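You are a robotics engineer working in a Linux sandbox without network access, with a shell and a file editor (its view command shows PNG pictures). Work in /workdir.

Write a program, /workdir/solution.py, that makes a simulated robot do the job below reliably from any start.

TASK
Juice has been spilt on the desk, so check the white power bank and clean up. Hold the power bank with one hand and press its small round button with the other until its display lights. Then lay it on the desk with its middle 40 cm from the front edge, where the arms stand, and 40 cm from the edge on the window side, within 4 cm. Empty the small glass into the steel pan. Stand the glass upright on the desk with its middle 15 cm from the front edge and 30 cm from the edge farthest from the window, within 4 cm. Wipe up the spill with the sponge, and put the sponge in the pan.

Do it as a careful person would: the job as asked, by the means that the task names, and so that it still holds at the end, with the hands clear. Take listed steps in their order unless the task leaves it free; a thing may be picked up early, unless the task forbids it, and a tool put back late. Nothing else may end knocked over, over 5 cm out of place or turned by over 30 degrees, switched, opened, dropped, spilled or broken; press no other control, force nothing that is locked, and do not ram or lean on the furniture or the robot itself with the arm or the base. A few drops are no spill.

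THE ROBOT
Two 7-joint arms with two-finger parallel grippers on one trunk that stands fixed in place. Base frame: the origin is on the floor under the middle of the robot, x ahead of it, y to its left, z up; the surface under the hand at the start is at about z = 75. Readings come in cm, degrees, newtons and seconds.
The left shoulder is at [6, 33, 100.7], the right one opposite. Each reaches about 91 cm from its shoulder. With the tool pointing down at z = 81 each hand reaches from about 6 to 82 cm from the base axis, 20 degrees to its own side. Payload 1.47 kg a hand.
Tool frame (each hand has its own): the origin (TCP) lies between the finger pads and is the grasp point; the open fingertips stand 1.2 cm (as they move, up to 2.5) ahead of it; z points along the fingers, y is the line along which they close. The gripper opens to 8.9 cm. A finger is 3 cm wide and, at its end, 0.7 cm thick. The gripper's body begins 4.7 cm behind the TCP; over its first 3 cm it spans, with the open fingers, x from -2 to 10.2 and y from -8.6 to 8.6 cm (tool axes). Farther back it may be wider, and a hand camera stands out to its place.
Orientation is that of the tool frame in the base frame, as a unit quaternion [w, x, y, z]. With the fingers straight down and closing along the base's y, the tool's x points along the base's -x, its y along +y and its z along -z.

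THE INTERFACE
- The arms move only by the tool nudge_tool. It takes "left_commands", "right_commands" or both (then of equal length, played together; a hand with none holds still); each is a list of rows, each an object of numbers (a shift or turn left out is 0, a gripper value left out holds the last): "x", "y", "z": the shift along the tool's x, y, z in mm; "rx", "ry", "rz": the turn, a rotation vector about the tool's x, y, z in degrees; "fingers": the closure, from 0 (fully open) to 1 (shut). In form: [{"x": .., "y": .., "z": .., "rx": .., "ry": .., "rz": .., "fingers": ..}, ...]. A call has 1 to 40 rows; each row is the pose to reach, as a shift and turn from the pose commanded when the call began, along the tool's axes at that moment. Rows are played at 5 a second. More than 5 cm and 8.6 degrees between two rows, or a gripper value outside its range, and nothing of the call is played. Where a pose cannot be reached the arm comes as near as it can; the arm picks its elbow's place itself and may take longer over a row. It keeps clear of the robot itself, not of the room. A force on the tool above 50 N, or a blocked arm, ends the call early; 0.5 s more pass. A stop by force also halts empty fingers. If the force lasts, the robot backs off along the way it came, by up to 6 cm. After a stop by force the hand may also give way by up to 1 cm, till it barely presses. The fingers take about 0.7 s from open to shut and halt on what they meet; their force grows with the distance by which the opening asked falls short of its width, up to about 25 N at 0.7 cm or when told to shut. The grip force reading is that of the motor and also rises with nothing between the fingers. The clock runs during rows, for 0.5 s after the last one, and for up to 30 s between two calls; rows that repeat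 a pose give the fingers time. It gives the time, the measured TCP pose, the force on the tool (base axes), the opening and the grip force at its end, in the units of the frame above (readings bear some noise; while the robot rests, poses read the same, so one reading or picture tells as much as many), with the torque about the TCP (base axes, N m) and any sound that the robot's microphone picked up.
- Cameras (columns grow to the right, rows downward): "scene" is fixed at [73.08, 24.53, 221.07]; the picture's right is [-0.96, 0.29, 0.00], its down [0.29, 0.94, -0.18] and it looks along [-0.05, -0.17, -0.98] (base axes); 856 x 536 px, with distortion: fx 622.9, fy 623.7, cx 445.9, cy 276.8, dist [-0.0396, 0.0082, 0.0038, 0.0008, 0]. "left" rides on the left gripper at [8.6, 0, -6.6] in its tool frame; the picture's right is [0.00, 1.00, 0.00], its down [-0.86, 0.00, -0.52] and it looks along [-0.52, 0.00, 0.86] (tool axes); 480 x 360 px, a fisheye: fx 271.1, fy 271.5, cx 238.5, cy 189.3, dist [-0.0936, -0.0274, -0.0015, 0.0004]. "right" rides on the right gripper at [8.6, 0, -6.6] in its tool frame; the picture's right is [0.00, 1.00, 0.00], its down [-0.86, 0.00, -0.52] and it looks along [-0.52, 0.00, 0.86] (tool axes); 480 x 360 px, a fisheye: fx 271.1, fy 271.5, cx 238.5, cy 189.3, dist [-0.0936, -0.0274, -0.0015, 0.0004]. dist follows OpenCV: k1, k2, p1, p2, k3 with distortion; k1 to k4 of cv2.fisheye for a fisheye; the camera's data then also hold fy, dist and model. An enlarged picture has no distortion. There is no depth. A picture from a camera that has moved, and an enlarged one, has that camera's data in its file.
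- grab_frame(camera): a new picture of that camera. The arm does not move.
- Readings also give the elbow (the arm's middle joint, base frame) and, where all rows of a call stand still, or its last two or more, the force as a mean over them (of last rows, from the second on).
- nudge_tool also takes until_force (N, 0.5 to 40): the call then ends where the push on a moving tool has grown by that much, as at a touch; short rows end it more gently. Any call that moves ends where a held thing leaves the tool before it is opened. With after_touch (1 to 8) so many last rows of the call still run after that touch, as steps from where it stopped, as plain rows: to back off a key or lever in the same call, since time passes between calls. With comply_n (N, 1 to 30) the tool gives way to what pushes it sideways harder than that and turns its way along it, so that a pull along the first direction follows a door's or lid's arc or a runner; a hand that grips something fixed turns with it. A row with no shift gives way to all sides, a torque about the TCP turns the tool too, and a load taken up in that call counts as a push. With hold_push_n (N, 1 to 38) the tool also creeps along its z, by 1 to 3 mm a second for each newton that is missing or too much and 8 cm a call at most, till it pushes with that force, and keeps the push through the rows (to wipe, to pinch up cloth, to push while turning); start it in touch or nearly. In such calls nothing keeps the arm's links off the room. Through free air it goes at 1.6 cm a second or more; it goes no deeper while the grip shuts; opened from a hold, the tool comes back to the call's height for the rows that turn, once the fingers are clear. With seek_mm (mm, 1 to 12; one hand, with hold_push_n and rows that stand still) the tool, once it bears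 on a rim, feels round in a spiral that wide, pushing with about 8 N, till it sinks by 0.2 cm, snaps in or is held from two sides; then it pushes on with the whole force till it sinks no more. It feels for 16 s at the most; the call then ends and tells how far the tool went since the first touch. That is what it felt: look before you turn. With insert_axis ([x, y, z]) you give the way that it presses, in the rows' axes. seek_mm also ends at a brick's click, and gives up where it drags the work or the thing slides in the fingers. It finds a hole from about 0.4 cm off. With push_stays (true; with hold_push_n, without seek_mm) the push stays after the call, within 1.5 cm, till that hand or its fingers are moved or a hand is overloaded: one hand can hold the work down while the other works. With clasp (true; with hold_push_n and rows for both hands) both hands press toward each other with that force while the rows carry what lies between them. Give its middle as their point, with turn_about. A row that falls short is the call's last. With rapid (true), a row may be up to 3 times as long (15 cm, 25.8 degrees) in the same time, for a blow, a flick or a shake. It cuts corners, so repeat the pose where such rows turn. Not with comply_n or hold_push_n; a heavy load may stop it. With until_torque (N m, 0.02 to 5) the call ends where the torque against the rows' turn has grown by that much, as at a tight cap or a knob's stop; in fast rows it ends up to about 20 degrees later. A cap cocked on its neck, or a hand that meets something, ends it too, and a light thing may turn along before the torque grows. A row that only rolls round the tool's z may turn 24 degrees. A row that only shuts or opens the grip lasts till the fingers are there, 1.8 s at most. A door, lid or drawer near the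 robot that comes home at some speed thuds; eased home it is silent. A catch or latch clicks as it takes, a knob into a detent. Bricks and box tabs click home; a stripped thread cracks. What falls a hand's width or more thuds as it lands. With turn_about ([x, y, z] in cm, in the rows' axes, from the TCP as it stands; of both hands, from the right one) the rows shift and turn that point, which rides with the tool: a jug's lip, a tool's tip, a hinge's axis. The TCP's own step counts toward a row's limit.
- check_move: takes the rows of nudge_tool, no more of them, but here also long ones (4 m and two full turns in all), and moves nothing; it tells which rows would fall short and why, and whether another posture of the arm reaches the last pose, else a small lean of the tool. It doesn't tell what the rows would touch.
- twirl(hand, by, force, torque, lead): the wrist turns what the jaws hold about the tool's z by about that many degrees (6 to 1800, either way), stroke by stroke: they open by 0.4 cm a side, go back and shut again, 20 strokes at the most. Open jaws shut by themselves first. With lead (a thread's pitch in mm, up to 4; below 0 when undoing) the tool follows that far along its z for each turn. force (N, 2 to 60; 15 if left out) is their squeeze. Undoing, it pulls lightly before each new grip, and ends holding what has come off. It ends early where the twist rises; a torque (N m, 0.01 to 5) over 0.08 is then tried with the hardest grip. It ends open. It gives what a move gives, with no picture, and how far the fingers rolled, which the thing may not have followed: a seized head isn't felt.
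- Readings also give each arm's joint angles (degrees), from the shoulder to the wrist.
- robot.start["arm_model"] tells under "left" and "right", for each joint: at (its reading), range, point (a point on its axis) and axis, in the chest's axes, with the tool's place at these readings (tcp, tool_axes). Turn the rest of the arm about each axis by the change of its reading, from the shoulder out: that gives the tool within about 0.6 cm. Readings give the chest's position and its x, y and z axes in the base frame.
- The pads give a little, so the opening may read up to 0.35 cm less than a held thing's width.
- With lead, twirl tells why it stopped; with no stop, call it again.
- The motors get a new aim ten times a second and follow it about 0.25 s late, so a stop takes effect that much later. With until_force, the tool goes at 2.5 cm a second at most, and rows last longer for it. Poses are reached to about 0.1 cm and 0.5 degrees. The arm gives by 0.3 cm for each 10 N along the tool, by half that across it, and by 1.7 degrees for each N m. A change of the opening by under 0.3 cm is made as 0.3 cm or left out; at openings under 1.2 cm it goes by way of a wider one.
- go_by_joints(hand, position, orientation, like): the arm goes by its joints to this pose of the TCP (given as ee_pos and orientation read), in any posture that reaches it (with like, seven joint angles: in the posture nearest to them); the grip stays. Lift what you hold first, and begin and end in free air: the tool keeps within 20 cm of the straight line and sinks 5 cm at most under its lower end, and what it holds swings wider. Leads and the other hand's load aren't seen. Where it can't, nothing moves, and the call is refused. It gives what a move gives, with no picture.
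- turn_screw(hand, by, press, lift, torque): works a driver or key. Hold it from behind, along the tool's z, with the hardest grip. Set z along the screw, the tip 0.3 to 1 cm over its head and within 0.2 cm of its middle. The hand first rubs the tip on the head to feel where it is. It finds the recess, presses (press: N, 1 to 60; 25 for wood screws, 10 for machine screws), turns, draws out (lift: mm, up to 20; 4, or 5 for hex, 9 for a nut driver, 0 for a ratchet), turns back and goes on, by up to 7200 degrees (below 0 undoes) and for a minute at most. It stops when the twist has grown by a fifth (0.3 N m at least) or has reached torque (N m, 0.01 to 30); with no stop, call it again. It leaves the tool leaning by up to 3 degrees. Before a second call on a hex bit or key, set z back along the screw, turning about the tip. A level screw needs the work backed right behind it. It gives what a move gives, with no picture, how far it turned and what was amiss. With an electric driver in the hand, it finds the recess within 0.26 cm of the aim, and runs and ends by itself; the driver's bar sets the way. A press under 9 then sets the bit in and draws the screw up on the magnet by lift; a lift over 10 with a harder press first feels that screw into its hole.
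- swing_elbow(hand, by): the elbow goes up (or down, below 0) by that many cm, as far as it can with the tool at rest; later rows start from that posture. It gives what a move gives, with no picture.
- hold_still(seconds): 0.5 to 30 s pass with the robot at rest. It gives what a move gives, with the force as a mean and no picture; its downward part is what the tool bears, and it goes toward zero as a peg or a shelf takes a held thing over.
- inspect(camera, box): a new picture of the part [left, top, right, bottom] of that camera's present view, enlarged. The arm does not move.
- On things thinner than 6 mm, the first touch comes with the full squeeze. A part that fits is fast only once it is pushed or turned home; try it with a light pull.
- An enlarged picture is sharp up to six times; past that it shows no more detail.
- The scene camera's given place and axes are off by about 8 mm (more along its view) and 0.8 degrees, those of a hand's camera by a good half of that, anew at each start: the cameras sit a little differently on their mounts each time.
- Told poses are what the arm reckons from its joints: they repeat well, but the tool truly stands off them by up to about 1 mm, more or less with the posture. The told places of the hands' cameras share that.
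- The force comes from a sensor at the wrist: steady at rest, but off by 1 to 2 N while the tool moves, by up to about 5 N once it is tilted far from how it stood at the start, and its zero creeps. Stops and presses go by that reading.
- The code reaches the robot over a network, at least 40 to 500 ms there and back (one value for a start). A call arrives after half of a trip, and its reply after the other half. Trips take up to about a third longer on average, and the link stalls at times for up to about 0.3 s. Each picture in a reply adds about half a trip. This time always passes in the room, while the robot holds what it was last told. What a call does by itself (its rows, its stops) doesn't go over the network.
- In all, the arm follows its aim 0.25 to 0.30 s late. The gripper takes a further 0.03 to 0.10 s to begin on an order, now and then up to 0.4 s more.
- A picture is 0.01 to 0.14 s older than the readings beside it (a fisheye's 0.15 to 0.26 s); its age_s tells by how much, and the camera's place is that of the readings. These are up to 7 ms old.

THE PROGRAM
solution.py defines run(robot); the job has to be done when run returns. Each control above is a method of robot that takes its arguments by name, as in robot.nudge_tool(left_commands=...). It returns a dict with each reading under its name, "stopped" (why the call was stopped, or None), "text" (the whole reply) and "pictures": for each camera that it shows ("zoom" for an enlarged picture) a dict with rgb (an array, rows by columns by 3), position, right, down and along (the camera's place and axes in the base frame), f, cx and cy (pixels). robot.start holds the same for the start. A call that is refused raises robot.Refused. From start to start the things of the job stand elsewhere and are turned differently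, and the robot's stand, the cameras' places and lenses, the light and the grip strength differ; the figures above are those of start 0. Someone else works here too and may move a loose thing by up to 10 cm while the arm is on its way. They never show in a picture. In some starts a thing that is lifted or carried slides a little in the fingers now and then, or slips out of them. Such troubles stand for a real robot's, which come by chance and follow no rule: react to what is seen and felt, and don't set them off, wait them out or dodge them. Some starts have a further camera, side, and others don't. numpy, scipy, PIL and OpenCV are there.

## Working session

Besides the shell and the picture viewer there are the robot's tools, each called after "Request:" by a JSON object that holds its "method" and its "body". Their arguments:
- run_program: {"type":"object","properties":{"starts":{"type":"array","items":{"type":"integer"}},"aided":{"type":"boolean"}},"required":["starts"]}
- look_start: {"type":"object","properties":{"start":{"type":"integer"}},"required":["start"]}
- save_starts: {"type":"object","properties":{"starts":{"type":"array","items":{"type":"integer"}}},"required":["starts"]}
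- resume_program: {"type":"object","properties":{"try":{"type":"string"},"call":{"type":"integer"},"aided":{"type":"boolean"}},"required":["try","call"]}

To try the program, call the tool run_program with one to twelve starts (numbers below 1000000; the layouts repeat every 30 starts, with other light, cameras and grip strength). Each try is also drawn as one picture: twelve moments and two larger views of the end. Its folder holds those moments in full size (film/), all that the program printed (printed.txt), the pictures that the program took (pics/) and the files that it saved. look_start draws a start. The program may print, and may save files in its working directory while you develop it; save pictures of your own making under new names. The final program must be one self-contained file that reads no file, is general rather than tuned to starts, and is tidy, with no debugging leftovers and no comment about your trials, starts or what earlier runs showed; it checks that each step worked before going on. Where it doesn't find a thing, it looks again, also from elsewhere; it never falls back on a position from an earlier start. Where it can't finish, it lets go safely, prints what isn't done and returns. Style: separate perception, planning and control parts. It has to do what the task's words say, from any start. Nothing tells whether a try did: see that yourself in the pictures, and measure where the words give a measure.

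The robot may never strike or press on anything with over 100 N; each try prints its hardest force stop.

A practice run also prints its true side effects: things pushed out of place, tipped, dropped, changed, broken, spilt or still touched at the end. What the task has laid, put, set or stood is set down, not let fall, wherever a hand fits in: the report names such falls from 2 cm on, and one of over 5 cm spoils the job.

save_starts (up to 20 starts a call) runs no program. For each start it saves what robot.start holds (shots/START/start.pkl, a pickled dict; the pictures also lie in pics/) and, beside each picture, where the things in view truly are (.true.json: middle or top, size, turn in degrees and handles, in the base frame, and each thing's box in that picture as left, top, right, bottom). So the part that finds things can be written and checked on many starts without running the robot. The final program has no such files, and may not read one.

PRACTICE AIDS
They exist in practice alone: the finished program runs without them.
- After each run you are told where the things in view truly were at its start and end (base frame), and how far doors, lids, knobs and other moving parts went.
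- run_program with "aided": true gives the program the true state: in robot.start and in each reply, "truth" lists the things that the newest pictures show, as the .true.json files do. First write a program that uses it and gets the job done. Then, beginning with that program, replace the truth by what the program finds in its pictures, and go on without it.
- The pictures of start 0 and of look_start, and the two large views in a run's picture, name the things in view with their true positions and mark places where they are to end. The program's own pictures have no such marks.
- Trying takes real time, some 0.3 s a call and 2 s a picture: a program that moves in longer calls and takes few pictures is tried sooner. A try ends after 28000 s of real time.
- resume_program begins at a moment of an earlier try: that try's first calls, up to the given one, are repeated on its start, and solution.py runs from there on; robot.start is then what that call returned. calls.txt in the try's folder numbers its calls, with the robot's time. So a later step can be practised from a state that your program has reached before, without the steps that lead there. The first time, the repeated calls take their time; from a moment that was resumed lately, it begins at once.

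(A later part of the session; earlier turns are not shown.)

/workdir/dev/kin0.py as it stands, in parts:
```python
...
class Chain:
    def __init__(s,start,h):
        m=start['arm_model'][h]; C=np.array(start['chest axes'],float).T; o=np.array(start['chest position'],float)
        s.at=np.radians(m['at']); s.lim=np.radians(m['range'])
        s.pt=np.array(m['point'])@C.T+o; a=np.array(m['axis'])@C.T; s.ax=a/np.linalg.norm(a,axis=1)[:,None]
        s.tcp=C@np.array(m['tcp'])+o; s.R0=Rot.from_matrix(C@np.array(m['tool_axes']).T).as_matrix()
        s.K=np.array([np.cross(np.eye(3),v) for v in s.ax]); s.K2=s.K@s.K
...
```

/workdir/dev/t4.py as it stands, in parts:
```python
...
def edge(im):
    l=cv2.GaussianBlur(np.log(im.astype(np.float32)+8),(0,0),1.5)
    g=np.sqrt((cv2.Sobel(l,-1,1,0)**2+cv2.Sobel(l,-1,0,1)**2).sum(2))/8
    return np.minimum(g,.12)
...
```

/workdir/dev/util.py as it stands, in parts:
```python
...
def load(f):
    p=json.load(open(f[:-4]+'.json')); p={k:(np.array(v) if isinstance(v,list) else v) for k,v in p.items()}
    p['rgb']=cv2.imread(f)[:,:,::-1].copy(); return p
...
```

```bash
mkdir -p /workdir/dev/src && cd /workdir/dev/src && df -h /workdir | tail -1
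cat > a_base.py <<'EOF'
"""Checks the power bank, empties the glass into the pan and wipes up the spill.

The parts: what is known of the things and the robot, perception (pictures to places),
planning (places to rehearsed routes), control (routes to robot calls) and the job.
Lengths are in cm, angles in degrees and forces in N; only postures are in radians.
"""
from collections import namedtuple
from itertools import islice, product

import cv2
import numpy as np
from scipy.optimize import minimize
from scipy.spatial.transform import Rotation

# ======================================================================================
# The task, the things and the robot
# ======================================================================================

HANDS = ("left", "right")
DESK_Z = 75.0
BANK_GOAL = (40.0, 40.0)        # from the front edge, from the edge on the window side
GLASS_GOAL = (15.0, 30.0)       # from the front edge, from the edge far from the window

# A thing's frame lies in the middle of its foot. Its x points to the bank's button end,
# along the sponge's long side or along the pan's handle.
BANK_SIZE = (15.3, 6.6, 2.4)
BUTTON = np.array([5.65, -1.35, BANK_SIZE[2]])
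DISPLAY = np.array([5.5, 1.3, BANK_SIZE[2]])
SPONGE_SIZE = (9.0, 6.2, 3.2)
GLASS_RADIUS, GLASS_FOOT, GLASS_HEIGHT = 2.9, 2.2, 7.2
PAN_RADIUS, PAN_HEIGHT, PAN_FLOOR = 6.6, 7.1, 0.4

# Things as obstacles: rounded upright prisms (x, half length, half width, radius, height).
PRISMS = {
    "bank": [(0.0, 7.0, 2.7, 0.6, BANK_SIZE[2])],
    "sponge": [(0.0, 4.1, 2.7, 0.4, SPONGE_SIZE[2])],
    "glass": [(0.0, 0.0, 0.0, GLASS_RADIUS, GLASS_HEIGHT)],
    "pan": [(0.0, 0.0, 0.0, PAN_RADIUS + 0.3, PAN_HEIGHT), (10.0, 2.0, 0.0, 1.3, 8.2),
            (17.0, 4.0, 0.0, 1.4, 9.8)],
    "spill": [(0.0, 0.0, 0.0, 4.0, 0.3)],
}
# Things as loads: spheres (x, y, z, radius).
LOADS = {
    "bank": [(x, y, 1.2, 1.4) for x in (-6.4, -3.2, 0.0, 3.2, 6.4) for y in (-2.0, 2.0)],
    "sponge": [(x, y, 1.6, 1.7) for x in (-3.0, 0.0, 3.0) for y in (-1.6, 1.6)],
    "glass": [(0.0, 0.0, 2.0, 2.6), (0.0, 0.0, 5.2, 3.1)],
}

FULL_GAP = 8.89
CAMERA_AT = np.array([8.65, 0.0, -6.61])        # a hand's camera, in the tool frame
CAMERA_SLANT = 31.0                             # between its view and the fingers
HAND_SPHERES = [
    (0.0, -2.8, -7.2, 2.5), (0.0, 0.0, -7.2, 2.5), (0.0, 2.8, -7.2, 2.5),
    (0.0, -2.0, -11.5, 3.6), (0.0, 2.0, -11.5, 3.6), (-3.8, 0.0, -10.2, 2.2),
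    (9.2, 0.0, -8.4, 2.2), (6.0, 0.0, -11.0, 1.6),
    (0.0, 0.0, -16.5, 4.2), (0.0, -4.3, -16.5, 1.5), (0.0, 0.0, -21.0, 4.0),
]

Hold = namedtuple("Hold", "name grip")          # grip: the tool's pose in the thing's frame


class Setback(Exception):
    """A step did not work out and has to be begun anew."""


# ======================================================================================
# Geometry and the model of the scene
# ======================================================================================

UP = np.array([0.0, 0.0, 1.0])


def heading(angle):
    """The level unit vector of that azimuth."""
    return np.array([np.cos(np.radians(angle)), np.sin(np.radians(angle)), 0.0])


def azimuth(vector):
    return float(np.degrees(np.arctan2(vector[1], vector[0])))


def wrap(angle, period=360.0):
    return (angle + period / 2) % period - period / 2


def frame(position, axes):
    pose = np.eye(4)
    pose[:3, :3], pose[:3, 3] = axes, position
    return pose


def level_frame(xy, yaw, height=0.0):
    """The frame of a level thing that high above the desk."""
    return frame([xy[0], xy[1], DESK_Z + height],
                 np.column_stack([heading(yaw), heading(yaw + 90), UP]))


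def hand_axes(camera_side, tilt=0.0, roll=0.0):
    """Tool axes, from fingers down: tilt swings them toward the camera's side."""
    down = np.column_stack([heading(camera_side), heading(camera_side - 90), -UP])
    return down @ Rotation.from_euler("YZ", [tilt, roll], degrees=True).as_matrix()


def shifted(pose, shift):
    return frame(pose[:3, 3] + shift, pose[:3, :3])


def transform(pose, points):
    return np.asarray(points, float) @ pose[:3, :3].T + pose[:3, 3]


def turn_between(first, second):
    """The rotation vector from one pose to another, in the first one's axes."""
    return Rotation.from_matrix(first[:3, :3].T @ second[:3, :3]).as_rotvec(degrees=True)


def blend(first, second, shares):
    shares = np.asarray(shares, float)[:, None]
    turns = Rotation.from_rotvec(shares * turn_between(first, second), degrees=True)
    poses = np.tile(np.eye(4), (len(shares), 1, 1))
    poses[:, :3, :3] = first[:3, :3] @ turns.as_matrix()
    poses[:, :3, 3] = first[:3, 3] + shares * (second[:3, 3] - first[:3, 3])
    return poses


def densify(keys, step, turn):
    """Poses along the key poses, from the first to the last, at most that far apart."""
    poses = [keys[0]]
    for first, second in zip(keys, keys[1:]):
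        size = max(np.linalg.norm(second[:3, 3] - first[:3, 3]) / step,
                   np.linalg.norm(turn_between(first, second)) / turn)
        count = int(np.ceil(size - 1e-6))
        if count:
            poses.extend(blend(first, second, np.arange(1, count + 1) / count))
    return poses


def fingertip(gap):
    """How far the fingertips stand ahead of the TCP."""
    return float(np.interp(gap, [0.0, 4.5, 6.6, FULL_GAP], [2.45, 2.2, 1.85, 1.25]))


def finger_spheres(gap):
    tip, pad = fingertip(gap), gap / 2
    knuckle = np.interp(gap, [0.0, 5.7, FULL_GAP], [3.6, 6.2, 7.1])
    one = [(-1.0, pad + 0.35, tip - 0.5, 0.5), (1.0, pad + 0.35, tip - 0.5, 0.5),
           (-0.7, pad + 0.7, tip - 2.4, 0.85), (0.7, pad + 0.7, tip - 2.4, 0.85),
           (0.0, pad + 1.0, tip - 4.4, 1.3), (0.0, (pad + knuckle) / 2 + 0.6, -4.4, 1.4),
           (0.0, knuckle, -6.2, 1.5)]
    return one + [(x, -y, z, radius) for x, y, z, radius in one]


class Thing:
    """Where something lies on the desk."""

    def __init__(self, xy, yaw=0.0):
        self.xy, self.yaw = np.array(xy[:2], float), float(yaw)

    @property
    def frame(self):
        return level_frame(self.xy, self.yaw)

    def distance(self, xy):
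        return float(np.linalg.norm(self.xy - xy[:2]))


class Desk:
    """The edges of the desk top, along the desk's own axes, which are turned by yaw."""

    def __init__(self, front, window, far, yaw=0.0):
        self.front, self.window, self.far, self.yaw = front, window, far, yaw
        self.axes = np.array([heading(yaw)[:2], heading(yaw + 90)[:2]])

    def inset(self, points):
        """How far points lie inside the front edge and inside the nearer side edge."""
        own = points[..., :2] @ self.axes.T
        return own[..., 0] - self.front, np.minimum(own[..., 1] - self.window,
                                                    self.far - own[..., 1])

    def goal(self, name):
        if name == "bank":
            return np.array([self.front + BANK_GOAL[0], self.window + BANK_GOAL[1]]) @ self.axes
        return np.array([self.front + GLASS_GOAL[0], self.far - GLASS_GOAL[1]]) @ self.axes


class Scene:
    """All that has been found out about the desk and what is on it."""

    def __init__(self):
        self.desk = None
        self.things = {}
        self.clutter = None
        self.held = dict.fromkeys(HANDS)

    def lying(self):
        in_hand = [hold.name for hold in self.held.values() if hold]
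        return {name: thing for name, thing in self.things.items() if name not in in_hand}


class ArmModel:
    """Kinematics and rough shape of one arm; it works on many postures at once."""

    FOREARM = 34.25

    def __init__(self, start, hand):
        model = start["arm_model"][hand]
        chest, origin = np.array(start["chest axes"]), np.array(start["chest position"])
        self.at, self.limits = np.radians(model["at"]), np.radians(model["range"])
        self.points = np.array(model["point"]) @ chest + origin
        self.axes = np.array(model["axis"]) @ chest
        self.axes /= np.linalg.norm(self.axes, axis=1, keepdims=True)
        self.tcp = np.array(model["tcp"]) @ chest + origin
        self.tool_axes = Rotation.from_matrix((np.array(model["tool_axes"]) @ chest).T).as_matrix()
        self.skew = np.array([np.cross(np.eye(3), axis) for axis in self.axes])
        self.shoulder = self.points[0]

    def forward(self, postures):
        """Tool poses, and a point on each joint's axis with its direction."""
        angles = (np.atleast_2d(postures) - self.at)[..., None, None]
        count = len(angles)
        turn, shift = np.tile(np.eye(3), (count, 1, 1)), np.zeros((count, 3))
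        points, axes = np.zeros((2, count, 7, 3))
        for joint, skew in enumerate(self.skew):
            points[:, joint] = turn @ self.points[joint] + shift
            axes[:, joint] = turn @ self.axes[joint]
            turn = turn @ (np.eye(3) + np.sin(angles[:, joint]) * skew
                           + (1 - np.cos(angles[:, joint])) * (skew @ skew))
            shift = points[:, joint] - turn @ self.points[joint]
        tools = np.tile(np.eye(4), (count, 1, 1))
        tools[:, :3, :3], tools[:, :3, 3] = turn @ self.tool_axes, turn @ self.tcp + shift
        return tools, points, axes

    def _linearise(self, targets, postures):
        tools, points, axes = self.forward(postures)
        turns = Rotation.from_matrix(targets[:, :3, :3] @ tools[:, :3, :3].transpose(0, 2, 1))
        error = np.hstack([(targets[:, :3, 3] - tools[:, :3, 3]) / 20, turns.as_rotvec()])
        levers = np.cross(axes, tools[:, None, :3, 3] - points) / 20
        return error, np.concatenate([levers, axes], 2).transpose(0, 2, 1)

    def solve(self, targets, postures, steps):
        """Moves toward the targets by least joint motion, as the robot does.

        Gives the postures and by how much they missed before the last step."""
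        for _ in range(steps):
            error, jacobian = self._linearise(targets, postures)
            square = jacobian @ jacobian.transpose(0, 2, 1) + 2e-3 * np.eye(6)
            step = (jacobian.transpose(0, 2, 1) @ np.linalg.solve(square, error[..., None]))[..., 0]
            step /= np.maximum(1.0, np.abs(step).max(1, keepdims=True) / 0.35)
            postures = np.clip(postures + step, self.limits[:, 0], self.limits[:, 1])
        return postures, 20 * np.linalg.norm(error, axis=1)

    def postures_for(self, targets):
        """For each target some postures, with the elbow swung to different sides."""
        swings = np.radians([-70.0, -35.0, 0.0, 35.0, 70.0])
        targets = np.repeat(targets, len(swings), axis=0)
        wrists = targets[:, :3, 3] - 25 * targets[:, :3, 2] - self.shoulder
        seeds = np.tile(np.radians([0.0, 10.0, 0.0, 90.0, 0.0, 70.0, 0.0]), (len(targets), 1))
        seeds[:, 2] = np.tile(swings, len(targets) // len(swings))
        seeds[:, 0] = np.arctan2(wrists[:, 1], wrists[:, 0]) * self.axes[0, 2] - seeds[:, 2]
        tools, _, axes = self.forward(seeds)
        have, want = tools[:, :3, 1], targets[:, :3, 1]
        seeds[:, 6] = np.arctan2((np.cross(have, want) * axes[:, 6]).sum(1), (have * want).sum(1))
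        return self.solve(targets, seeds, 22)[0].reshape(-1, len(swings), 7)

    def swung(self, posture, angle):
        """The posture with the same tool pose and the elbow swung by about that much."""
        postures, way = posture[None], np.array([0.0, 0.0, angle, 0.0, 0.0, 0.0, 0.0])
        target = self.forward(postures)[0]
        for _ in range(int(abs(angle) / 5)):
            idle = np.linalg.svd(self._linearise(target, postures)[1][0])[2][-1]
            way = idle * np.sign(idle @ way)
            postures = self.solve(target, postures + np.radians(5) * way, 2)[0]
        return postures[0]

    def spheres(self, postures, gap, hold=None):
        """Centres and radii of spheres that cover each part, for each posture."""
        tools, points, axes = self.forward(postures)
        shoulder, upper, elbow, wrist = (points[:, joint] for joint in (0, 2, 3, 5))
        along = axes[:, 4] * np.sign((axes[:, 4] * (wrist - elbow)).sum(1, keepdims=True))
        root, hinge, side = wrist - self.FOREARM * along, axes[:, 3], axes[:, 5]
        links = {
            "upper arm": [(shoulder, 7.0), (0.67 * shoulder + 0.33 * upper, 6.5),
                          (0.33 * shoulder + 0.67 * upper, 6.0), (elbow + 5 * hinge, 5.5),
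                          (elbow - 5 * hinge, 5.5), (root, 5.0), (root + 8 * along, 5.0)],
            "forearm": [(root + 15 * along, 4.8), (root + 24 * along + 2.5 * side, 4.5),
                        (root + 24 * along - 2.5 * side, 4.5)],
            "wrist": [(wrist, 4.5), (wrist + 5 * side, 4.2), (wrist - 5 * side, 4.2),
                      (tools[:, :3, 3] - 26 * tools[:, :3, 2], 4.2)],
        }
        parts = {name: (np.stack([centre for centre, _ in link], 1),
                        np.array([radius for _, radius in link])) for name, link in links.items()}
        riding = {"hand": np.array(HAND_SPHERES), "fingers": np.array(finger_spheres(gap))}
        if hold:
            riding["load"] = np.array(LOADS[hold.name])
            riding["load"][:, :3] = transform(np.linalg.inv(hold.grip), riding["load"][:, :3])
        for name, own in riding.items():
            centres = own[:, :3] @ tools[:, :3, :3].transpose(0, 2, 1) + tools[:, None, :3, 3]
            parts[name] = (centres, own[:, 3])
        return parts


def other(hand):
    return HANDS[1 - HANDS.index(hand)]


EOF
cat > c_plan.py <<'EOF'
# ======================================================================================
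# Planning: grips and manoeuvres are proposed, rehearsed with the whole arm and ranked
# ======================================================================================

Option = namedtuple("Option", "cost keys note")                 # keys: tool poses
Route = namedtuple("Route", "cost keys note swing start end")   # start, end: postures

HOVER = 9.0             # above a grasp, where the hand looks once more
LIFT = 4.0              # above the desk, where carrying begins and ends
WALL_GAP = 4.5          # beyond the desk's side edges there may be a wall
PRESS_HOVER = 6.0
WIPE_DEPTH = 0.2        # by about this much the hand sinks below its grasp while it wipes


def make_grip(back, height, camera_side, tilt):
    return frame([-back, 0.0, height], hand_axes(camera_side, tilt))


def grip_tilt(grip):
    return float(np.degrees(np.arctan2(grip[2, 0], -grip[2, 2])))


def bank_grips(for_pressing):
    """(cost, grip) across the bank. For pressing, the hand leans away from the button."""
    grips = [(0.0, make_grip(2.0, 2.75, 0.0, 54.0)), (0.3, make_grip(2.0, 2.7, 180.0, -28.0)),
             (0.6, make_grip(2.5, 2.75, 0.0, 46.0)), (1.0, make_grip(2.5, 2.65, 180.0, -20.0))]
    if for_pressing:
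        return grips
    return [(abs(tilt) / 40, make_grip(0.0, 2.7 if tilt else 2.4, side, tilt))
            for side in (0.0, 180.0) for tilt in (0.0, -20.0, 20.0, 35.0, 50.0)]


def glass_grips(for_pouring):
    """(cost, grip) round the glass, from behind and above so that the mouth stays free."""
    tilts = (58.0, 50.0, 42.0) if for_pouring else (58.0, 50.0, 42.0, 25.0)
    return [((58 - tilt) / 8, make_grip(0.4, 4.95, 0.0, tilt)) for tilt in tilts]


def sponge_grips():
    """(cost, grip) across the sponge. Slanted grips reach farther."""
    return [(tilt / 30, level_frame([0.0, 0.0], side, -DESK_Z) @ make_grip(back, 3.3, 0.0, tilt))
            for side in (0.0, 180.0)
            for tilt, back in ((0.0, 0.0), (18.0, 0.4), (35.0, 1.0), (50.0, 1.6))]


def leaves_button_free(grip):
    lean = np.degrees(np.arctan2(grip[0, 2], -grip[2, 2]))
    return grip[0, 3] < -0.8 and lean > (40 if grip[0, 0] > 0 else 15)


def prism_distance(flat, above):
    return np.where((flat > 0) & (above > 0), np.hypot(flat, above), np.maximum(flat, above))


def sphere_gap(part, obstacle):
    """The least distance between two sets of spheres, for each posture."""
    (centres, radii), (others, other_radii) = part, obstacle
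    squares = ((centres ** 2).sum(-1)[:, :, None] + (others ** 2).sum(-1)[:, None]
               - 2 * centres @ others.transpose(0, 2, 1))
    return (np.sqrt(np.maximum(squares, 0)) - radii[:, None] - other_radii).min((1, 2))


def first(routes, what):
    for route in routes:
        return route
    raise Setback(f"found no way to {what}")


class Planner:
    """Finds routes for one arm while the other one stands still."""

    BATCH = 24
    ROOM_WANTED = {"upper arm": 6.0, "forearm": 5.0, "wrist": 4.5, "hand": 3.0, "fingers": 2.0,
                   "load": 2.5}
    SWINGS = (0.0, -15.0, 15.0, -30.0, 30.0, -50.0, 50.0)

    def __init__(self, body, scene):
        self.body, self.scene = body, scene

    # ---- clearance ------------------------------------------------------------------

    def _from_things(self, points, ignore, hollow):
        """Distance to the things on the desk. A hollow pan may be reached into."""
        distance = np.full(points.shape[:-1], np.inf)
        for name, thing in self.scene.lying().items():
            if name in ignore:
                continue
            own = (points - thing.frame[:3, 3]) @ thing.frame[:3, :3]
            for x, length, width, radius, height in PRISMS[name]:
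                along, across = np.abs(own[..., 0] - x) - length, np.abs(own[..., 1]) - width
                flat = prism_distance(along, across) - radius
                if hollow and name == "pan" and x == 0:
                    flat = np.abs(flat + 0.3) - 0.3
                distance = np.minimum(distance, prism_distance(flat, own[..., 2] - height))
        return distance

    def _room(self, hand, postures, gap, hold=None, ignore=(), hollow=False, beside=None):
        """For each part and posture: the room to firm things, and to low clutter."""
        scene, model = self.scene, self.body.models[hand]
        parts = model.spheres(postures, gap, hold)
        partner = self.body.models[other(hand)].spheres(
            self.body.posture(other(hand)) if beside is None else beside,
            self.body.gap(other(hand)))
        partner = (np.concatenate([centres for centres, _ in partner.values()], 1),
                   np.concatenate([radii for _, radii in partner.values()]))
        firm, soft = {}, {}
        for name, (centres, radii) in parts.items():
            spared = tuple(ignore) + (() if name == "load" else ("spill",))
            if name == "load" and hollow:
                spared += ("pan",)
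            distance = self._from_things(centres, spared, hollow)
            if name not in ("fingers", "load"):
                distance = np.minimum(distance, centres[..., 2] - DESK_Z + 0.5)
            if scene.desk:
                distance = np.minimum(distance, scene.desk.inset(centres)[1] + WALL_GAP)
            low = np.full_like(distance, np.inf)
            if scene.clutter:
                low, tall = scene.clutter.distances(centres)
                distance = np.minimum(distance, tall)
            if name != "upper arm":
                for arm in self.body.models.values():
                    off = centres - arm.shoulder
                    column = prism_distance(np.hypot(off[..., 0], off[..., 1]) - 7.0, off[..., 2])
                    distance = np.minimum(distance, column)
            firm[name] = np.minimum((distance - radii).min(1), sphere_gap(parts[name], partner))
            if name in ("hand", "fingers", "load"):
                for link in ("upper arm", "forearm"):
                    firm[name] = np.minimum(firm[name], sphere_gap(parts[name], parts[link]) + 1)
            soft[name] = (low - radii).min(1)
        return firm, soft

    def _risk(self, hand, tracks, gap, **surroundings):
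        """A cost for each run of postures; it is infinite where something is hit."""
        count, length = tracks.shape[:2]
        firm, soft = self._room(hand, tracks.reshape(-1, 7), gap, **surroundings)
        risk = np.zeros(count)
        for name, room in firm.items():
            wanted, room = self.ROOM_WANTED[name], room.reshape(count, length)
            least = room.min(1)
            blocked = least < np.minimum(0.15 * wanted, room[:, 0] - 0.05)
            risk += np.where(blocked | (room[:, -1] < 0), np.inf,
                             6 * np.maximum(0, 1 - least / wanted) ** 2)
            risk += 0.6 * np.maximum(0, 1.5 - soft[name].reshape(count, length).min(1))
        limits = self.body.models[hand].limits
        spare = np.degrees(np.minimum(tracks - limits[:, 0], limits[:, 1] - tracks).min((1, 2)))
        return risk + np.where(spare < 7, np.inf, 3 * np.maximum(0, 1 - spare / 30) ** 2)

    # ---- rehearsal ------------------------------------------------------------------

    def _rehearse(self, hand, options, swung, gap, surroundings):
        """The best feasible route for each option."""
        model = self.body.models[hand]
        paths = [densify(option.keys, 3.5, 10.0) for option in options]
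        length = max(map(len, paths))
        paths = np.array([path + path[-1:] * (length - len(path)) for path in paths])
        if swung is None:
            starts = model.postures_for(paths[:, 0])
            costs = 0.25 * np.abs(starts - self.body.posture(hand)).max(2)
        else:
            starts = np.tile(swung, (len(options), 1, 1))
            costs = np.tile([(swing != 0) + abs(swing) / 50 for swing in self.SWINGS],
                            (len(options), 1))
        owner, variant = np.indices(costs.shape).reshape(2, -1)
        alive, tracks = np.arange(len(owner)), np.zeros((len(owner), length, 7))
        postures = starts.reshape(-1, 7)
        for index in range(length):
            postures, miss = model.solve(paths[owner[alive], index], postures, 3)
            tracks[alive, index] = postures
            alive, postures = alive[miss < 0.25], postures[miss < 0.25]
            if not len(alive):
                return []
        tracks, owner, variant = tracks[alive], owner[alive], variant[alive]
        haste = np.abs(np.diff(tracks, axis=1, prepend=tracks[:, :1])).max((1, 2))
        elbows = model.forward(tracks[:, -1])[1][:, 3, 2] - model.shoulder[2]
        costs = (costs[owner, variant] + self._risk(hand, tracks, gap, **surroundings)
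                 + 8 * np.maximum(0, haste - 0.25) + 0.04 * np.maximum(0, 12 - elbows))
        routes = {}
        for index in np.argsort(costs)[:np.isfinite(costs).sum()]:
            option = options[owner[index]]
            swing = 0.0 if swung is None else self.SWINGS[variant[index]]
            routes.setdefault(owner[index], Route(option.cost + costs[index], option.keys,
                                                  option.note, swing, *tracks[index, [0, -1]]))
        return list(routes.values())

    def routes(self, hand, options, gap=FULL_GAP, swung=None, **surroundings):
        """Feasible routes, about the best first, begun in any posture or in those given."""
        model = self.body.models[hand]
        options = sorted((option for option in options if all(
            np.linalg.norm(key[:3, 3] - 22 * key[:3, 2] - model.shoulder) < 76
            for key in option.keys)), key=lambda option: option.cost)
        found = []
        while options:
            batch, options = options[:self.BATCH], options[self.BATCH:]
            found += self._rehearse(hand, batch, swung, gap, surroundings)
            found.sort(key=lambda route: route.cost)
            while found and (not options or found[0].cost < options[0].cost + 2.0):
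                yield found.pop(0)

    def carries(self, hand, options, gap=FULL_GAP, **surroundings):
        """Routes that carry the load from where it is into one of the manoeuvres.

        Their note is how many key poses lead up to it, and the manoeuvre's own note."""
        here, hold = self.body.pose(hand), self.scene.held[hand]
        model = self.body.models[hand]
        swung = np.array([model.swung(self.body.posture(hand), swing) for swing in self.SWINGS])
        workable = self.routes(hand, options, gap, hold=hold, **surroundings)
        while True:
            extended = []
            for route in islice(workable, 12):
                entry = route.keys[0]
                long_way = np.linalg.norm(turn_between(here, entry)) > 90
                for rise, half_turn in product((0.0, 4.5, 9.0), (0.0, 180.0)[:1 + long_way]):
                    height = max(here[2, 3], entry[2, 3], min(here[2, 3], entry[2, 3]) + rise)
                    ends = [shifted(pose, (height - pose[2, 3]) * UP) for pose in (here, entry)]
                    middle = blend(*ends, [0.5])[0]
                    middle[:3, :3] = level_frame([0, 0], half_turn)[:3, :3] @ middle[:3, :3]
                    lead = [here, ends[0], middle, ends[1]]
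                    extended.append(Option(route.cost + rise / 12 + half_turn / 180,
                                           lead + list(route.keys), (len(lead) + 1, route.note)))
            if not extended:
                return
            yield from self.routes(hand, extended, gap, swung, hold=hold, **surroundings)

    def way(self, hand, goal):
        """Postures by which the empty hand gets to the goal posture, joint by joint."""
        model, start = self.body.models[hand], self.body.posture(hand)
        tools = model.forward(np.array([start, goal]))[0]
        tools[:, 2, 3] = np.maximum(tools[:, 2, 3], DESK_Z + 27)
        above = model.solve(tools, np.array([start, goal]), 12)[0]
        rest = np.radians([0.0, -25.0, 0.0, 70.0, 0.0, 90.0, 0.0])
        ways = [[], [above[1]], [above[0]], list(above), [rest], [above[0], rest, above[1]]]
        costs = []
        for vias in ways:
            stops = [start] + vias + [goal]
            track = np.concatenate([np.linspace(a, b, 16) for a, b in zip(stops, stops[1:])])
            lowest = model.forward(track)[0][:, 2, 3]
            sag = max(0.0, min(lowest[0], lowest[-1], DESK_Z + 16) - lowest.min())
            costs.append(self._risk(hand, track[None], self.body.gap(hand))[0]
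                         + 0.4 * len(vias) + 0.5 * sag)
        if not np.isfinite(min(costs)):
            raise Setback(f"the {hand} arm has no free way")
        return ways[int(np.argmin(costs))] + [goal]

    # ---- manoeuvres -----------------------------------------------------------------

    def _bearing(self, hand, xy):
        return azimuth(xy[:2] - self.body.models[hand].shoulder[:2])

    def rests(self, hand):
        ahead = self.body.models[hand].shoulder * [1, 1, 0] + (DESK_Z + 33) * UP
        return [Option(abs(turn) / 20, [frame(ahead + 27 * heading(turn), hand_axes(turn))], None)
                for turn in (0.0, -15.0, 15.0, -30.0, 30.0)]

    def views(self, hand, xy, distance, slants=(0.0, 12.0, 24.0, 36.0, 48.0)):
        """Poses from which the camera sees that place well clear of the fingers."""
        options = []
        for turn, slant in product((0.0, -25.0, 25.0, -55.0, 55.0), slants):
            side = self._bearing(hand, xy) + turn
            axes = hand_axes(side, CAMERA_SLANT - 8 + slant)
            camera = (np.append(xy, DESK_Z) + distance * np.cos(np.radians(slant)) * UP
                      - distance * np.sin(np.radians(slant)) * heading(side))
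            options.append(Option(abs(turn) / 50 + slant / 10,
                                  [frame(camera - axes @ CAMERA_AT, axes)], None))
        return options

    @staticmethod
    def grasps(name, thing, grips):
        """Straight down onto a thing. The note is the grip and how it is turned on it."""
        options = []
        for (cost, grip), turn in product(grips, range(0, 360, 15) if name == "glass" else [0]):
            grasp = level_frame(thing.xy, thing.yaw + turn) @ grip
            options.append(Option(cost, [shifted(grasp, HOVER * UP), grasp], (grip, turn)))
        return options

    @staticmethod
    def layings(grip, spots):
        """Straight down onto the desk, at spots given as (cost, xy, yaw)."""
        return [Option(cost, [level_frame(xy, yaw, height) @ grip for height in (LIFT, 0.0)],
                       Thing(xy, yaw)) for cost, xy, yaw in spots]

    def goal_spots(self, name):
        goal = self.scene.desk.goal(name)
        misses = [np.zeros(2)] + [2.0 * heading(angle)[:2] for angle in range(0, 360, 60)]
        return [(2.5 * np.linalg.norm(miss), goal + miss, yaw)
                for miss, yaw in product(misses, range(0, 360, 15))]

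    def free_spots(self, hand, near):
        """Spots within easy reach where a thing can be put down for a while."""
        shoulder, spots = self.body.models[hand].shoulder, []
        for reach, angle in product((42.0, 50.0, 58.0), range(-48, 49, 12)):
            xy = (shoulder + reach * heading(angle))[:2]
            if min(self.scene.desk.inset(xy)) > 10:
                spots += [(np.linalg.norm(xy - near[:2]) / 12, xy, angle + turn)
                          for turn in range(0, 360, 45)]
        return spots

    def presentations(self, hand, grip):
        """Where to hold the bank, with its button toward the other hand."""
        toward = np.sign(self.body.models[other(hand)].shoulder[1])
        options = []
        for x, y, turn, height in product((40.0, 46.0, 52.0, 58.0), (-2.0, -10.0, -18.0, -26.0),
                                          (50.0, 70.0, 90.0, 115.0), (LIFT, LIFT + 8)):
            cost = abs(x - 48) / 12 + abs(y + 10) / 12 + abs(turn - 80) / 40 + (height - LIFT) / 4
            pose = level_frame([x, toward * y], toward * turn, height) @ grip
            options.append(Option(cost, [pose], None))
        return options

    @staticmethod
    def press_pose(bank, turn, lean):
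        """The shut fingers' lowest edge on the button, the hand leaning off the bank's end."""
        axes = bank[:3, :3] @ hand_axes(turn, -lean)
        return frame(transform(bank, BUTTON) - axes @ [1.2, 0.0, fingertip(0.0)], axes)

    def presses(self, bank):
        options = []
        for turn, lean in product((0.0, -20.0, 20.0, -45.0, 45.0), (12.0, 20.0)):
            press = self.press_pose(bank, turn, lean)
            options.append(Option(abs(turn) / 40 + (lean - 12) / 10,
                                  [shifted(press, PRESS_HOVER * UP), press], (turn, lean)))
        return options

    @staticmethod
    def pour_keys(grip, pan, side, roll, short, height):
        """The glass rolls over its lip, which stays above the pan and sinks meanwhile."""
        tilt, in_hand = grip_tilt(grip), np.linalg.inv(grip)
        last_tilt = 108.0 - 0.58 * tilt
        keys = []
        for share in np.linspace(0.0, 1.0, 9):
            axes, probe = (hand_axes(side, tilt + (last_tilt - tilt) * part, roll * part)
                           for part in (share, max(share, 0.1)))
            mouth = probe @ in_hand[:3, 2]
            outward = heading(azimuth(mouth))
            downhill = outward * mouth[2] - UP * (outward @ mouth)
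            lip = (transform(in_hand, GLASS_HEIGHT * UP) + GLASS_RADIUS * probe.T @ downhill)
            above = PAN_HEIGHT + height + 5.0 * (1 - share) ** 1.5
            aim = np.append(pan.xy, DESK_Z + above) - 1.5 * outward - short * heading(side)
            keys.append(frame(aim - axes @ lip, axes))
        return keys

    def pours(self, hand, grip):
        pan, options = self.scene.things["pan"], []
        for turn, roll, short, height in product(range(-90, 91, 15), (-128.0, 128.0), (0.0, 1.8),
                                                 (5.0, 7.0)):
            manner = (self._bearing(hand, pan.xy) + turn, roll, short, height)
            options.append(Option(abs(turn) / 60 + 1.2 * short + 0.5 * (height - 5),
                                  self.pour_keys(grip, pan, *manner), manner))
        return options

    def wipes(self, grip):
        """To and fro across the spill, the sponge's broad side ahead, in three lanes."""
        spill, options = self.scene.things["spill"], []
        for yaw, (back, forth) in product(range(0, 360, 20), ((7, 7), (7, 3), (3, 7), (4, 4))):
            strokes = [(0.0, 0.0), (0.0, forth), (-1.5, -back), (-1.5, forth), (1.5, -back),
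                       (1.5, forth), (0.0, -back), (0.0, 0.0)]
            keys = [level_frame(transform(level_frame(spill.xy, yaw), [x, y, 0.0]), yaw,
                                -WIPE_DEPTH) @ grip for x, y in strokes]
            options.append(Option((14 - back - forth) / 3,
                                  [shifted(keys[0], LIFT * UP)] + keys, None))
        return options

    def stowings(self, hand, grip):
        """Down into the pan. The note is how high the sponge is then still above its floor."""
        pan, options = self.scene.things["pan"], []
        own_side, middle = azimuth(grip[:3, 1]) + 90, SPONGE_SIZE[2] / 2 * UP
        for turn, pitch, short, left in product(range(-90, 91, 22), (0.0, -12.0, 10.0, 20.0),
                                                (0.0, 0.7), (0.0, 1.5, 3.0, 4.2)):
            side = self._bearing(hand, pan.xy) + turn
            axes = hand_axes(side, pitch) @ hand_axes(own_side).T
            centre = np.append(pan.xy, DESK_Z + PAN_FLOOR + left) + middle - short * heading(side)
            inside = frame(centre - axes @ middle, axes) @ grip
            above = shifted(inside, (PAN_HEIGHT + 3.5 - left) * UP)
            options.append(Option(abs(turn) / 90 + abs(pitch) / 12 + short + 1.3 * left,
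                                  [above, inside], left))
        return options


EOF
cat > ../plantest.py <<'EOF'
"""planner-level dry run on all layouts"""
import sys,pickle,json,time,glob
exec(open('/workdir/dev/src/a_base.py').read()); exec(open('/workdir/dev/src/c_plan.py').read())
np.set_printoptions(precision=1,suppress=True,linewidth=160)
class Body:
    def __init__(s,d):
        s.models={h:ArmModel(d,h) for h in HANDS}; s.q={h:np.radians(d[h+'_joint angles']) for h in HANDS}; s.g={h:FULL_GAP for h in HANDS}
    def posture(s,h): return s.q[h]
    def gap(s,h): return s.g[h]
    def pose(s,h): return s.models[h].forward(s.q[h])[0][0]
class Clut:
    def __init__(s,d): s.d=d
    def distances(s,p):
        d=s.d; cy=(d.far+d.window)/2
        cl=np.hypot(p[...,0]-d.front-40.6,p[...,1]-d.window-12)-12
        mat=prism_distance(d.front+36-p[...,0],d.far-29-p[...,1])
        ck=np.hypot(p[...,0]-d.front-75,p[...,1]-cy+18)-16
        return prism_distance(np.minimum(cl,mat),p[...,2]-82),prism_distance(ck,p[...,2]-107)
def truth(n):
    T={}
    for f in glob.glob(f'/workdir/shots/{n}/pics/*.true.json'):
        d=json.load(open(f))
        for t in (d if isinstance(d,list) else d['things']): T[t['name']]=t
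    return T
def setup(n):
    d=pickle.load(open(f'/workdir/shots/{n}/start.pkl','rb')); T=truth(n); sc=Scene(); top=T['repair desk']['top']
    sc.desk=Desk(top[0]-43.2,top[1]-60,top[1]+60); sc.clutter=Clut(sc.desk)
    c=np.array(T['sponge']['corners']); e=max([c[1]-c[0],c[2]-c[1]],key=np.linalg.norm)
    pan=np.array(T['spare pan']['top'])
    sc.things=dict(bank=Thing(T['power bank']['centre'],T['power bank']['yaw']+180),glass=Thing(T['small glass']['centre']),sponge=Thing(T['sponge']['centre'],azimuth(e)),
      pan=Thing(pan,azimuth(np.array(T['milk pan']['centre'])-pan)),spill=Thing([sc.desk.front+14,top[1]-7]))
    b=Body(d); return b,sc,Planner(b,sc)
def desc(r): return 'none' if r is None else '%.1f'%r.cost+(' sw%d'%r.swing if r.swing else '')
def one(n):
    b,sc,P=setup(n); out=[]; t0=time.time()
    def go(h,r,tag):
        if r is None: out.append(tag+' NONE'); raise Setback(tag)
        w=P.way(h,r.start); b.q[h]=r.end; out.append(f'{tag} {desc(r)}'+(f' via{len(w)-1}' if len(w)>1 else ''))
    def ca(h,r,tag):
        if r is None: out.append(tag+' NONE'); raise Setback(tag)
        b.q[h]=r.end; out.append(f'{tag} {desc(r)}')
    def up(h,dz):
        m=b.models[h]; b.q[h]=m.solve(shifted(b.pose(h),dz*UP)[None],b.q[h][None],8)[0][0]
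    nx=lambda g:next(g,None)
    def rest(h): r=nx(P.routes(h,P.rests(h))); P.way(h,r.start); b.q[h]=r.end
    for h in HANDS: rest(h)
    try:
        r=nx(P.routes('right',P.grasps('bank',sc.things['bank'],bank_grips(True)),ignore=('bank',)))
        go('right',r,'bank[%s]'%(r and int(grip_tilt(r.note[0])))); g=r.note[0]; sc.held['right']=Hold('bank',g); b.g['right']=6.6; up('right',4)
        for r in P.carries('right',P.presentations('right',g),gap=6.6):
            bank=r.keys[-1]@np.linalg.inv(g); p=nx(P.routes('left',P.presses(bank),gap=0,beside=r.end))
            if p: break
        ca('right',r,'show'); b.g['left']=0; go('left',p,'press%s'%(p and p.note,)); up('left',6); rest('left'); b.g['left']=FULL_GAP
        r=nx(P.carries('right',P.layings(g,P.goal_spots('bank')))); ca('right',r,'lay'); sc.things['bank']=r.note[1]; sc.held['right']=None; up('right',9); rest('right')
    except Setback as e: out.append(str(e)); sc.held['right']=None; sc.things['bank']=Thing(sc.desk.goal('bank'))
    try:
        h='left'; r=nx(P.routes(h,P.grasps('glass',sc.things['glass'],glass_grips(True)),ignore=('glass',)))
        go(h,r,'| glass[%s]'%(r and int(grip_tilt(r.note[0])))); g=r.note[0]; sc.held[h]=Hold('glass',g); up(h,4)
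        r=nx(P.carries(h,P.pours(h,g),gap=5.6)); ca(h,r,'pour')
        for k in densify(r.keys[::-1][:9],3,10): b.q[h]=b.models[h].solve(k[None],b.q[h][None],3)[0][0]
        r=nx(P.carries(h,P.layings(g,P.goal_spots('glass')))); ca(h,r,'stand'); sc.things['glass']=r.note[1]; sc.held[h]=None; up(h,9); rest(h)
    except Setback as e: out.append(str(e)); sc.held[h]=None; sc.things['glass']=Thing(sc.desk.goal('glass')); 
    try:
        res=[]
        for h in HANDS:
            for r in P.routes(h,P.grasps('sponge',sc.things['sponge'],sponge_grips()),ignore=('sponge',)):
                g=r.note[0]; s=nx(P.routes(h,P.stowings(h,g),gap=6.5,hold=Hold('sponge',g),hollow=True,ignore=('sponge',)))
                if s: res.append((r.cost+s.cost,h,r))
        _,h,r=min(res,key=lambda v:v[0]) if res else (0,'left',None)
        go(h,r,'| sponge[%s %s]'%(h,r and int(grip_tilt(r.note[0])))); g=r.note[0]; sc.held[h]=Hold('sponge',g); up(h,4)
        r=nx(P.carries(h,P.wipes(g),gap=4.5,ignore=('spill',))); ca(h,r,'wipe'); up(h,4)
        r=nx(P.carries(h,P.stowings(h,g),gap=6.5,hollow=True,ignore=('spill',))); ca(h,r,'stow[%s]'%(r and r.note[1]))
    except Setback as e: out.append(str(e))
    print(n,'%.0fs'%(time.time()-t0),', '.join(out),flush=True)
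if __name__=='__main__':
    for n in map(int,sys.argv[1:]): one(n)
EOF
cd .. && export OMP_NUM_THREADS=1 OPENBLAS_NUM_THREADS=1; timeout 500 python3 plantest.py 0 1 21
```

```text
/dev/vda        252G  1.6G   80G   2% /
0 6s bank[-28] 0.5, show 0.7, press(0.0, 12.0) 0.6, lay 0.6, | glass[58] 0.4, pour 1.2, stand 0.3, | sponge[left 0] 0.2, wipe 0.5, stow[3.0] 5.1
1 5s bank[-28] 1.4, show 0.9, press(0.0, 12.0) 0.5, lay 0.2, | glass[58] 0.5, pour 1.3, stand 0.4, | sponge[left 0] 0.2, wipe 0.2, stow[3.0] 6.7
21 2s bank[53] 0.5, show 0.6, press(0.0, 12.0) 0.8, lay 0.2, | glass[58] 0.5, pour 3.3, stand NONE, stand, the left arm has no free way
```

```bash
cd /workdir/dev && python3 - <<'EOF'
s=open('src/a_base.py').read()
s=s.replace("""           (0.0, pad + 1.0, tip - 4.4, 1.3), (0.0, (pad + knuckle) / 2 + 0.6, -4.4, 1.4),
           (0.0, knuckle, -6.2, 1.5)]""","""           (0.0, pad + 1.0, tip - 4.4, 1.2), (0.0, pad + 2.5, tip - 6.1, 1.0),
           (0.0, knuckle, -6.4, 1.5)]""")
open('src/a_base.py','w').write(s)
s=open('src/c_plan.py').read()
s=s.replace("(0.0, 1.5, 3.0, 4.2)","(0.8, 1.6, 2.8, 4.0)").replace("abs(pitch) / 12 + short + 1.3 * left,","abs(pitch) / 12 + short + 0.5 * left ** 2,")
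open('src/c_plan.py','w').write(s)
EOF
cat > /tmp/d.py <<'EOF'
exec(open('/workdir/dev/plantest.py').read().split("if __name__")[0])
b,sc,P=setup(21); h='left'; nx=lambda g:next(g,None)
print(np.degrees(b.models[h].limits), vars(sc.desk))
r=nx(P.routes('right',P.rests('right'))); b.q['right']=r.end; print(np.degrees(r.end))
r=nx(P.routes(h,P.grasps('glass',sc.things['glass'],glass_grips(True)),ignore=('glass',))); g=r.note[0]; sc.held[h]=Hold('glass',g); b.q[h]=r.end
print(np.degrees(r.end), r.note[1])
r=nx(P.carries(h,P.pours(h,g),gap=5.6)); print(r.note,np.degrees(r.end)); b.q[h]=r.end
for k in densify(r.keys[::-1][:9],3,10):
    q,m=b.models[h].solve(k[None],b.q[h][None],3); b.q[h]=q[0]; print(np.degrees(q[0]),m,k[:3,3],b.models[h].forward(q)[1][0,3])
ws=list(islice(P.routes(h,P.layings(g,P.goal_spots('glass')),hold=sc.held[h]),5)); print([(w.cost,w.note.yaw) for w in ws])
k0=b.pose(h); q=b.q[h][None]
for k in densify([k0,shifted(ws[0].keys[0],[0,0,8])],3.5,10):
    q,m=b.models[h].solve(k[None],q,3); print(np.degrees(q[0]),m,k[:3,3],b.models[h].forward(q)[1][0,3],{k:v.round(1)[0] for k,v in P._room(h,q,8.9,sc.held[h])[0].items()}.values())
EOF
export OMP_NUM_THREADS=1 OPENBLAS_NUM_THREADS=1; python3 /tmp/d.py | sed 's/np.float64//g'
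```

```text
[[-175.  175.]
 [-116.  118.]
 [-175.  175.]
 [  -3.  181.]
 [-175.  175.]
 [ -95.  178.]
 [-175.  175.]] {'front': 34.0, 'window': -65.0, 'far': 55.0, 'yaw': 0.0, 'axes': array([[1., 0.],
       [0., 1.]])}
[-38.  -46.2  23.6 132.3  16.8  91.4 -20.7]
[-124.4  -52.2  128.5  150.3   27.   -35.7   45.8] 45
(5, (12.747627433648827, 128.0, 0.0, 5.0)) [-150.5  -87.5  123.8   25.2  -18.    20.9  -47.1]
[-150.5  -87.5  123.8   25.2  -18.    20.9  -47.1] [0.] [92.   8.9 90.8] [33.8 22.3 99.1]
[-149.4  -86.2  124.2   28.6  -16.8   19.4  -40.7] [0.] [92.   9.3 90.8] [33.6 21.7 99.7]
[-148.5  -85.2  124.5   31.5  -15.    18.   -34.8] [0.] [92.   9.7 90.7] [ 33.4  21.3 100.2]
[-147.8  -84.4  124.8   33.8  -12.9   17.1  -29.1] [0.] [92.  10.1 90.6] [ 33.3  21.  100.6]
[-147.2  -83.6  125.1   35.8  -10.6   16.2  -23.8] [0.] [92.  10.5 90.5] [ 33.1  20.7 101. ]
[-146.7  -83.   125.3   37.6   -8.1   15.7  -18.4] [0.] [91.9 10.8 90.4] [ 33.   20.4 101.3]
[-146.2  -82.4  125.6   39.3   -5.6   15.1  -13.3] [0.] [91.8 11.2 90.3] [ 32.9  20.1 101.6]
[-145.6  -81.9  125.8   40.6   -2.9   15.    -8. ] [0.] [91.7 11.4 90.2] [ 32.7  19.9 101.8]
[-145.2  -81.4  126.1   41.9   -0.2   14.8   -3. ] [0.] [91.6 11.6 90.1] [ 32.6  19.6 102. ]
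[-144.7  -81.   126.2   42.8    2.5   15.1    2.3] [0.] [91.4 11.7 90. ] [ 32.5  19.4 102.2]
[-144.2  -80.6  126.4   43.7    5.3   15.3    7.4] [0.] [91.3 11.8 89.9] [ 32.4  19.2 102.4]
[-143.8  -80.4  126.3   44.1    8.1   16.    12.9] [0.] [91.1 11.8 89.8] [ 32.2  19.  102.5]
[-143.4  -80.1  126.3   44.6   10.8   16.6   18.2] [0.] [90.9 11.7 89.7] [ 32.1  18.8 102.7]
[-143.   -80.   126.    44.4   13.4   17.8   24. ] [0.] [90.8 11.6 89.7] [ 32.1  18.7 102.7]
[-142.7  -79.9  125.8   44.4   16.    18.8   29.7] [0.] [90.6 11.4 89.7] [ 32.   18.6 102.8]
[-142.3  -79.9  125.3   44.    18.4   20.3   35.9] [0.] [90.4 11.2 89.8] [ 31.9  18.4 102.9]
[-142.   -79.8  124.8   43.7   20.8   21.7   42. ] [0.] [90.2 10.9 89.8] [ 31.8  18.3 102.9]
[((0.4090652835392968), 60.0), ((0.4674878652568088), 45.0), ((0.6516267589754863), 30.0), ((0.8082542320721269), 210.0), ((0.8257912080154689), 285.0)]
[-142.   -79.8  124.8   43.7   20.8   21.7   42. ] [0.] [90.2 10.9 89.9] [ 31.8  18.3 102.9] dict_values([(18.9), (15.5), (7.0), (5.3), (6.0), (2.2)])
[-131.7  -74.3  122.1   62.5   21.9   16.7   43. ] [0.] [87.  11.9 90. ] [ 28.6  14.3 106. ] dict_values([(19.2), (17.9), (8.5), (5.4), (6.2), (2.4)])
[-123.8  -71.4  118.8   74.8   22.5   15.    45.4] [0.] [83.8 13.  90.2] [ 25.7  11.8 107.6] dict_values([(19.2), (20.2), (10.3), (5.8), (5.7), (3.1)])
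[-116.7  -69.8  115.4   84.5   23.1   14.8   47.9] [0.] [80.6 14.1 90.3] [ 23.    9.9 108.7] dict_values([(19.2), (21.9), (12.5), (6.1), (5.6), (5.1)])
[-110.1  -68.9  112.    92.7   23.7   15.5   50.5] [0.] [77.5 15.1 90.5] [ 20.2   8.3 109.4] dict_values([(19.2), (22.6), (14.7), (6.7), (5.5), (6.0)])
[-103.8  -68.6  108.9   99.9   24.2   16.9   53.1] [0.] [74.3 16.2 90.7] [ 17.5   7.1 109.8] dict_values([(19.2), (22.9), (16.5), (7.8), (6.3), (7.3)])
[-97.8 -68.8 105.9 106.3  24.7  18.9  55.6] [0.] [71.1 17.2 90.8] [ 14.8   6.1 110. ] dict_values([(19.1), (23.1), (17.9), (8.7), (7.3), (8.6)])
[-92.1 -69.2 103.1 112.   25.   21.4  58. ] [0.] [67.9 18.3 91. ] [ 12.1   5.4 110. ] dict_values([(16.7), (23.2), (18.4), (9.9), (8.3), (8.7)])
[-86.6 -69.8 100.5 117.3  25.3  24.3  60.4] [0.] [64.7 19.4 91.1] [  9.5   4.9 109.9] dict_values([(14.6), (23.4), (18.7), (10.3), (9.7), (7.9)])
[-81.2 -70.6  98.2 122.1  25.4  27.6  62.7] [0.] [61.5 20.4 91.3] [  6.9   4.6 109.7] dict_values([(12.8), (23.5), (19.0), (10.4), (11.4), (7.9)])
[-76.  -71.5  95.9 126.6  25.4  31.2  65. ] [0.] [58.4 21.5 91.5] [  4.3   4.6 109.5] dict_values([(11.4), (22.8), (19.3), (10.6), (11.5), (8.9)])
[-70.9 -72.5  93.9 130.7  25.3  35.   67.2] [0.] [55.2 22.5 91.6] [  1.8   4.8 109.2] dict_values([(10.3), (21.7), (19.6), (10.8), (12.0), (10.3)])
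[-65.9 -73.6  91.9 134.6  25.   39.2  69.3] [0.] [52.  23.6 91.8] [ -0.7   5.1 108.8] dict_values([(9.7), (20.7), (19.9), (10.9), (13.0), (12.0)])
[-61.  -74.7  90.1 138.2  24.7  43.6  71.4] [0.] [48.8 24.7 92. ] [ -3.1   5.7 108.4] dict_values([(9.6), (19.5), (20.3), (11.1), (14.4), (14.0)])
```

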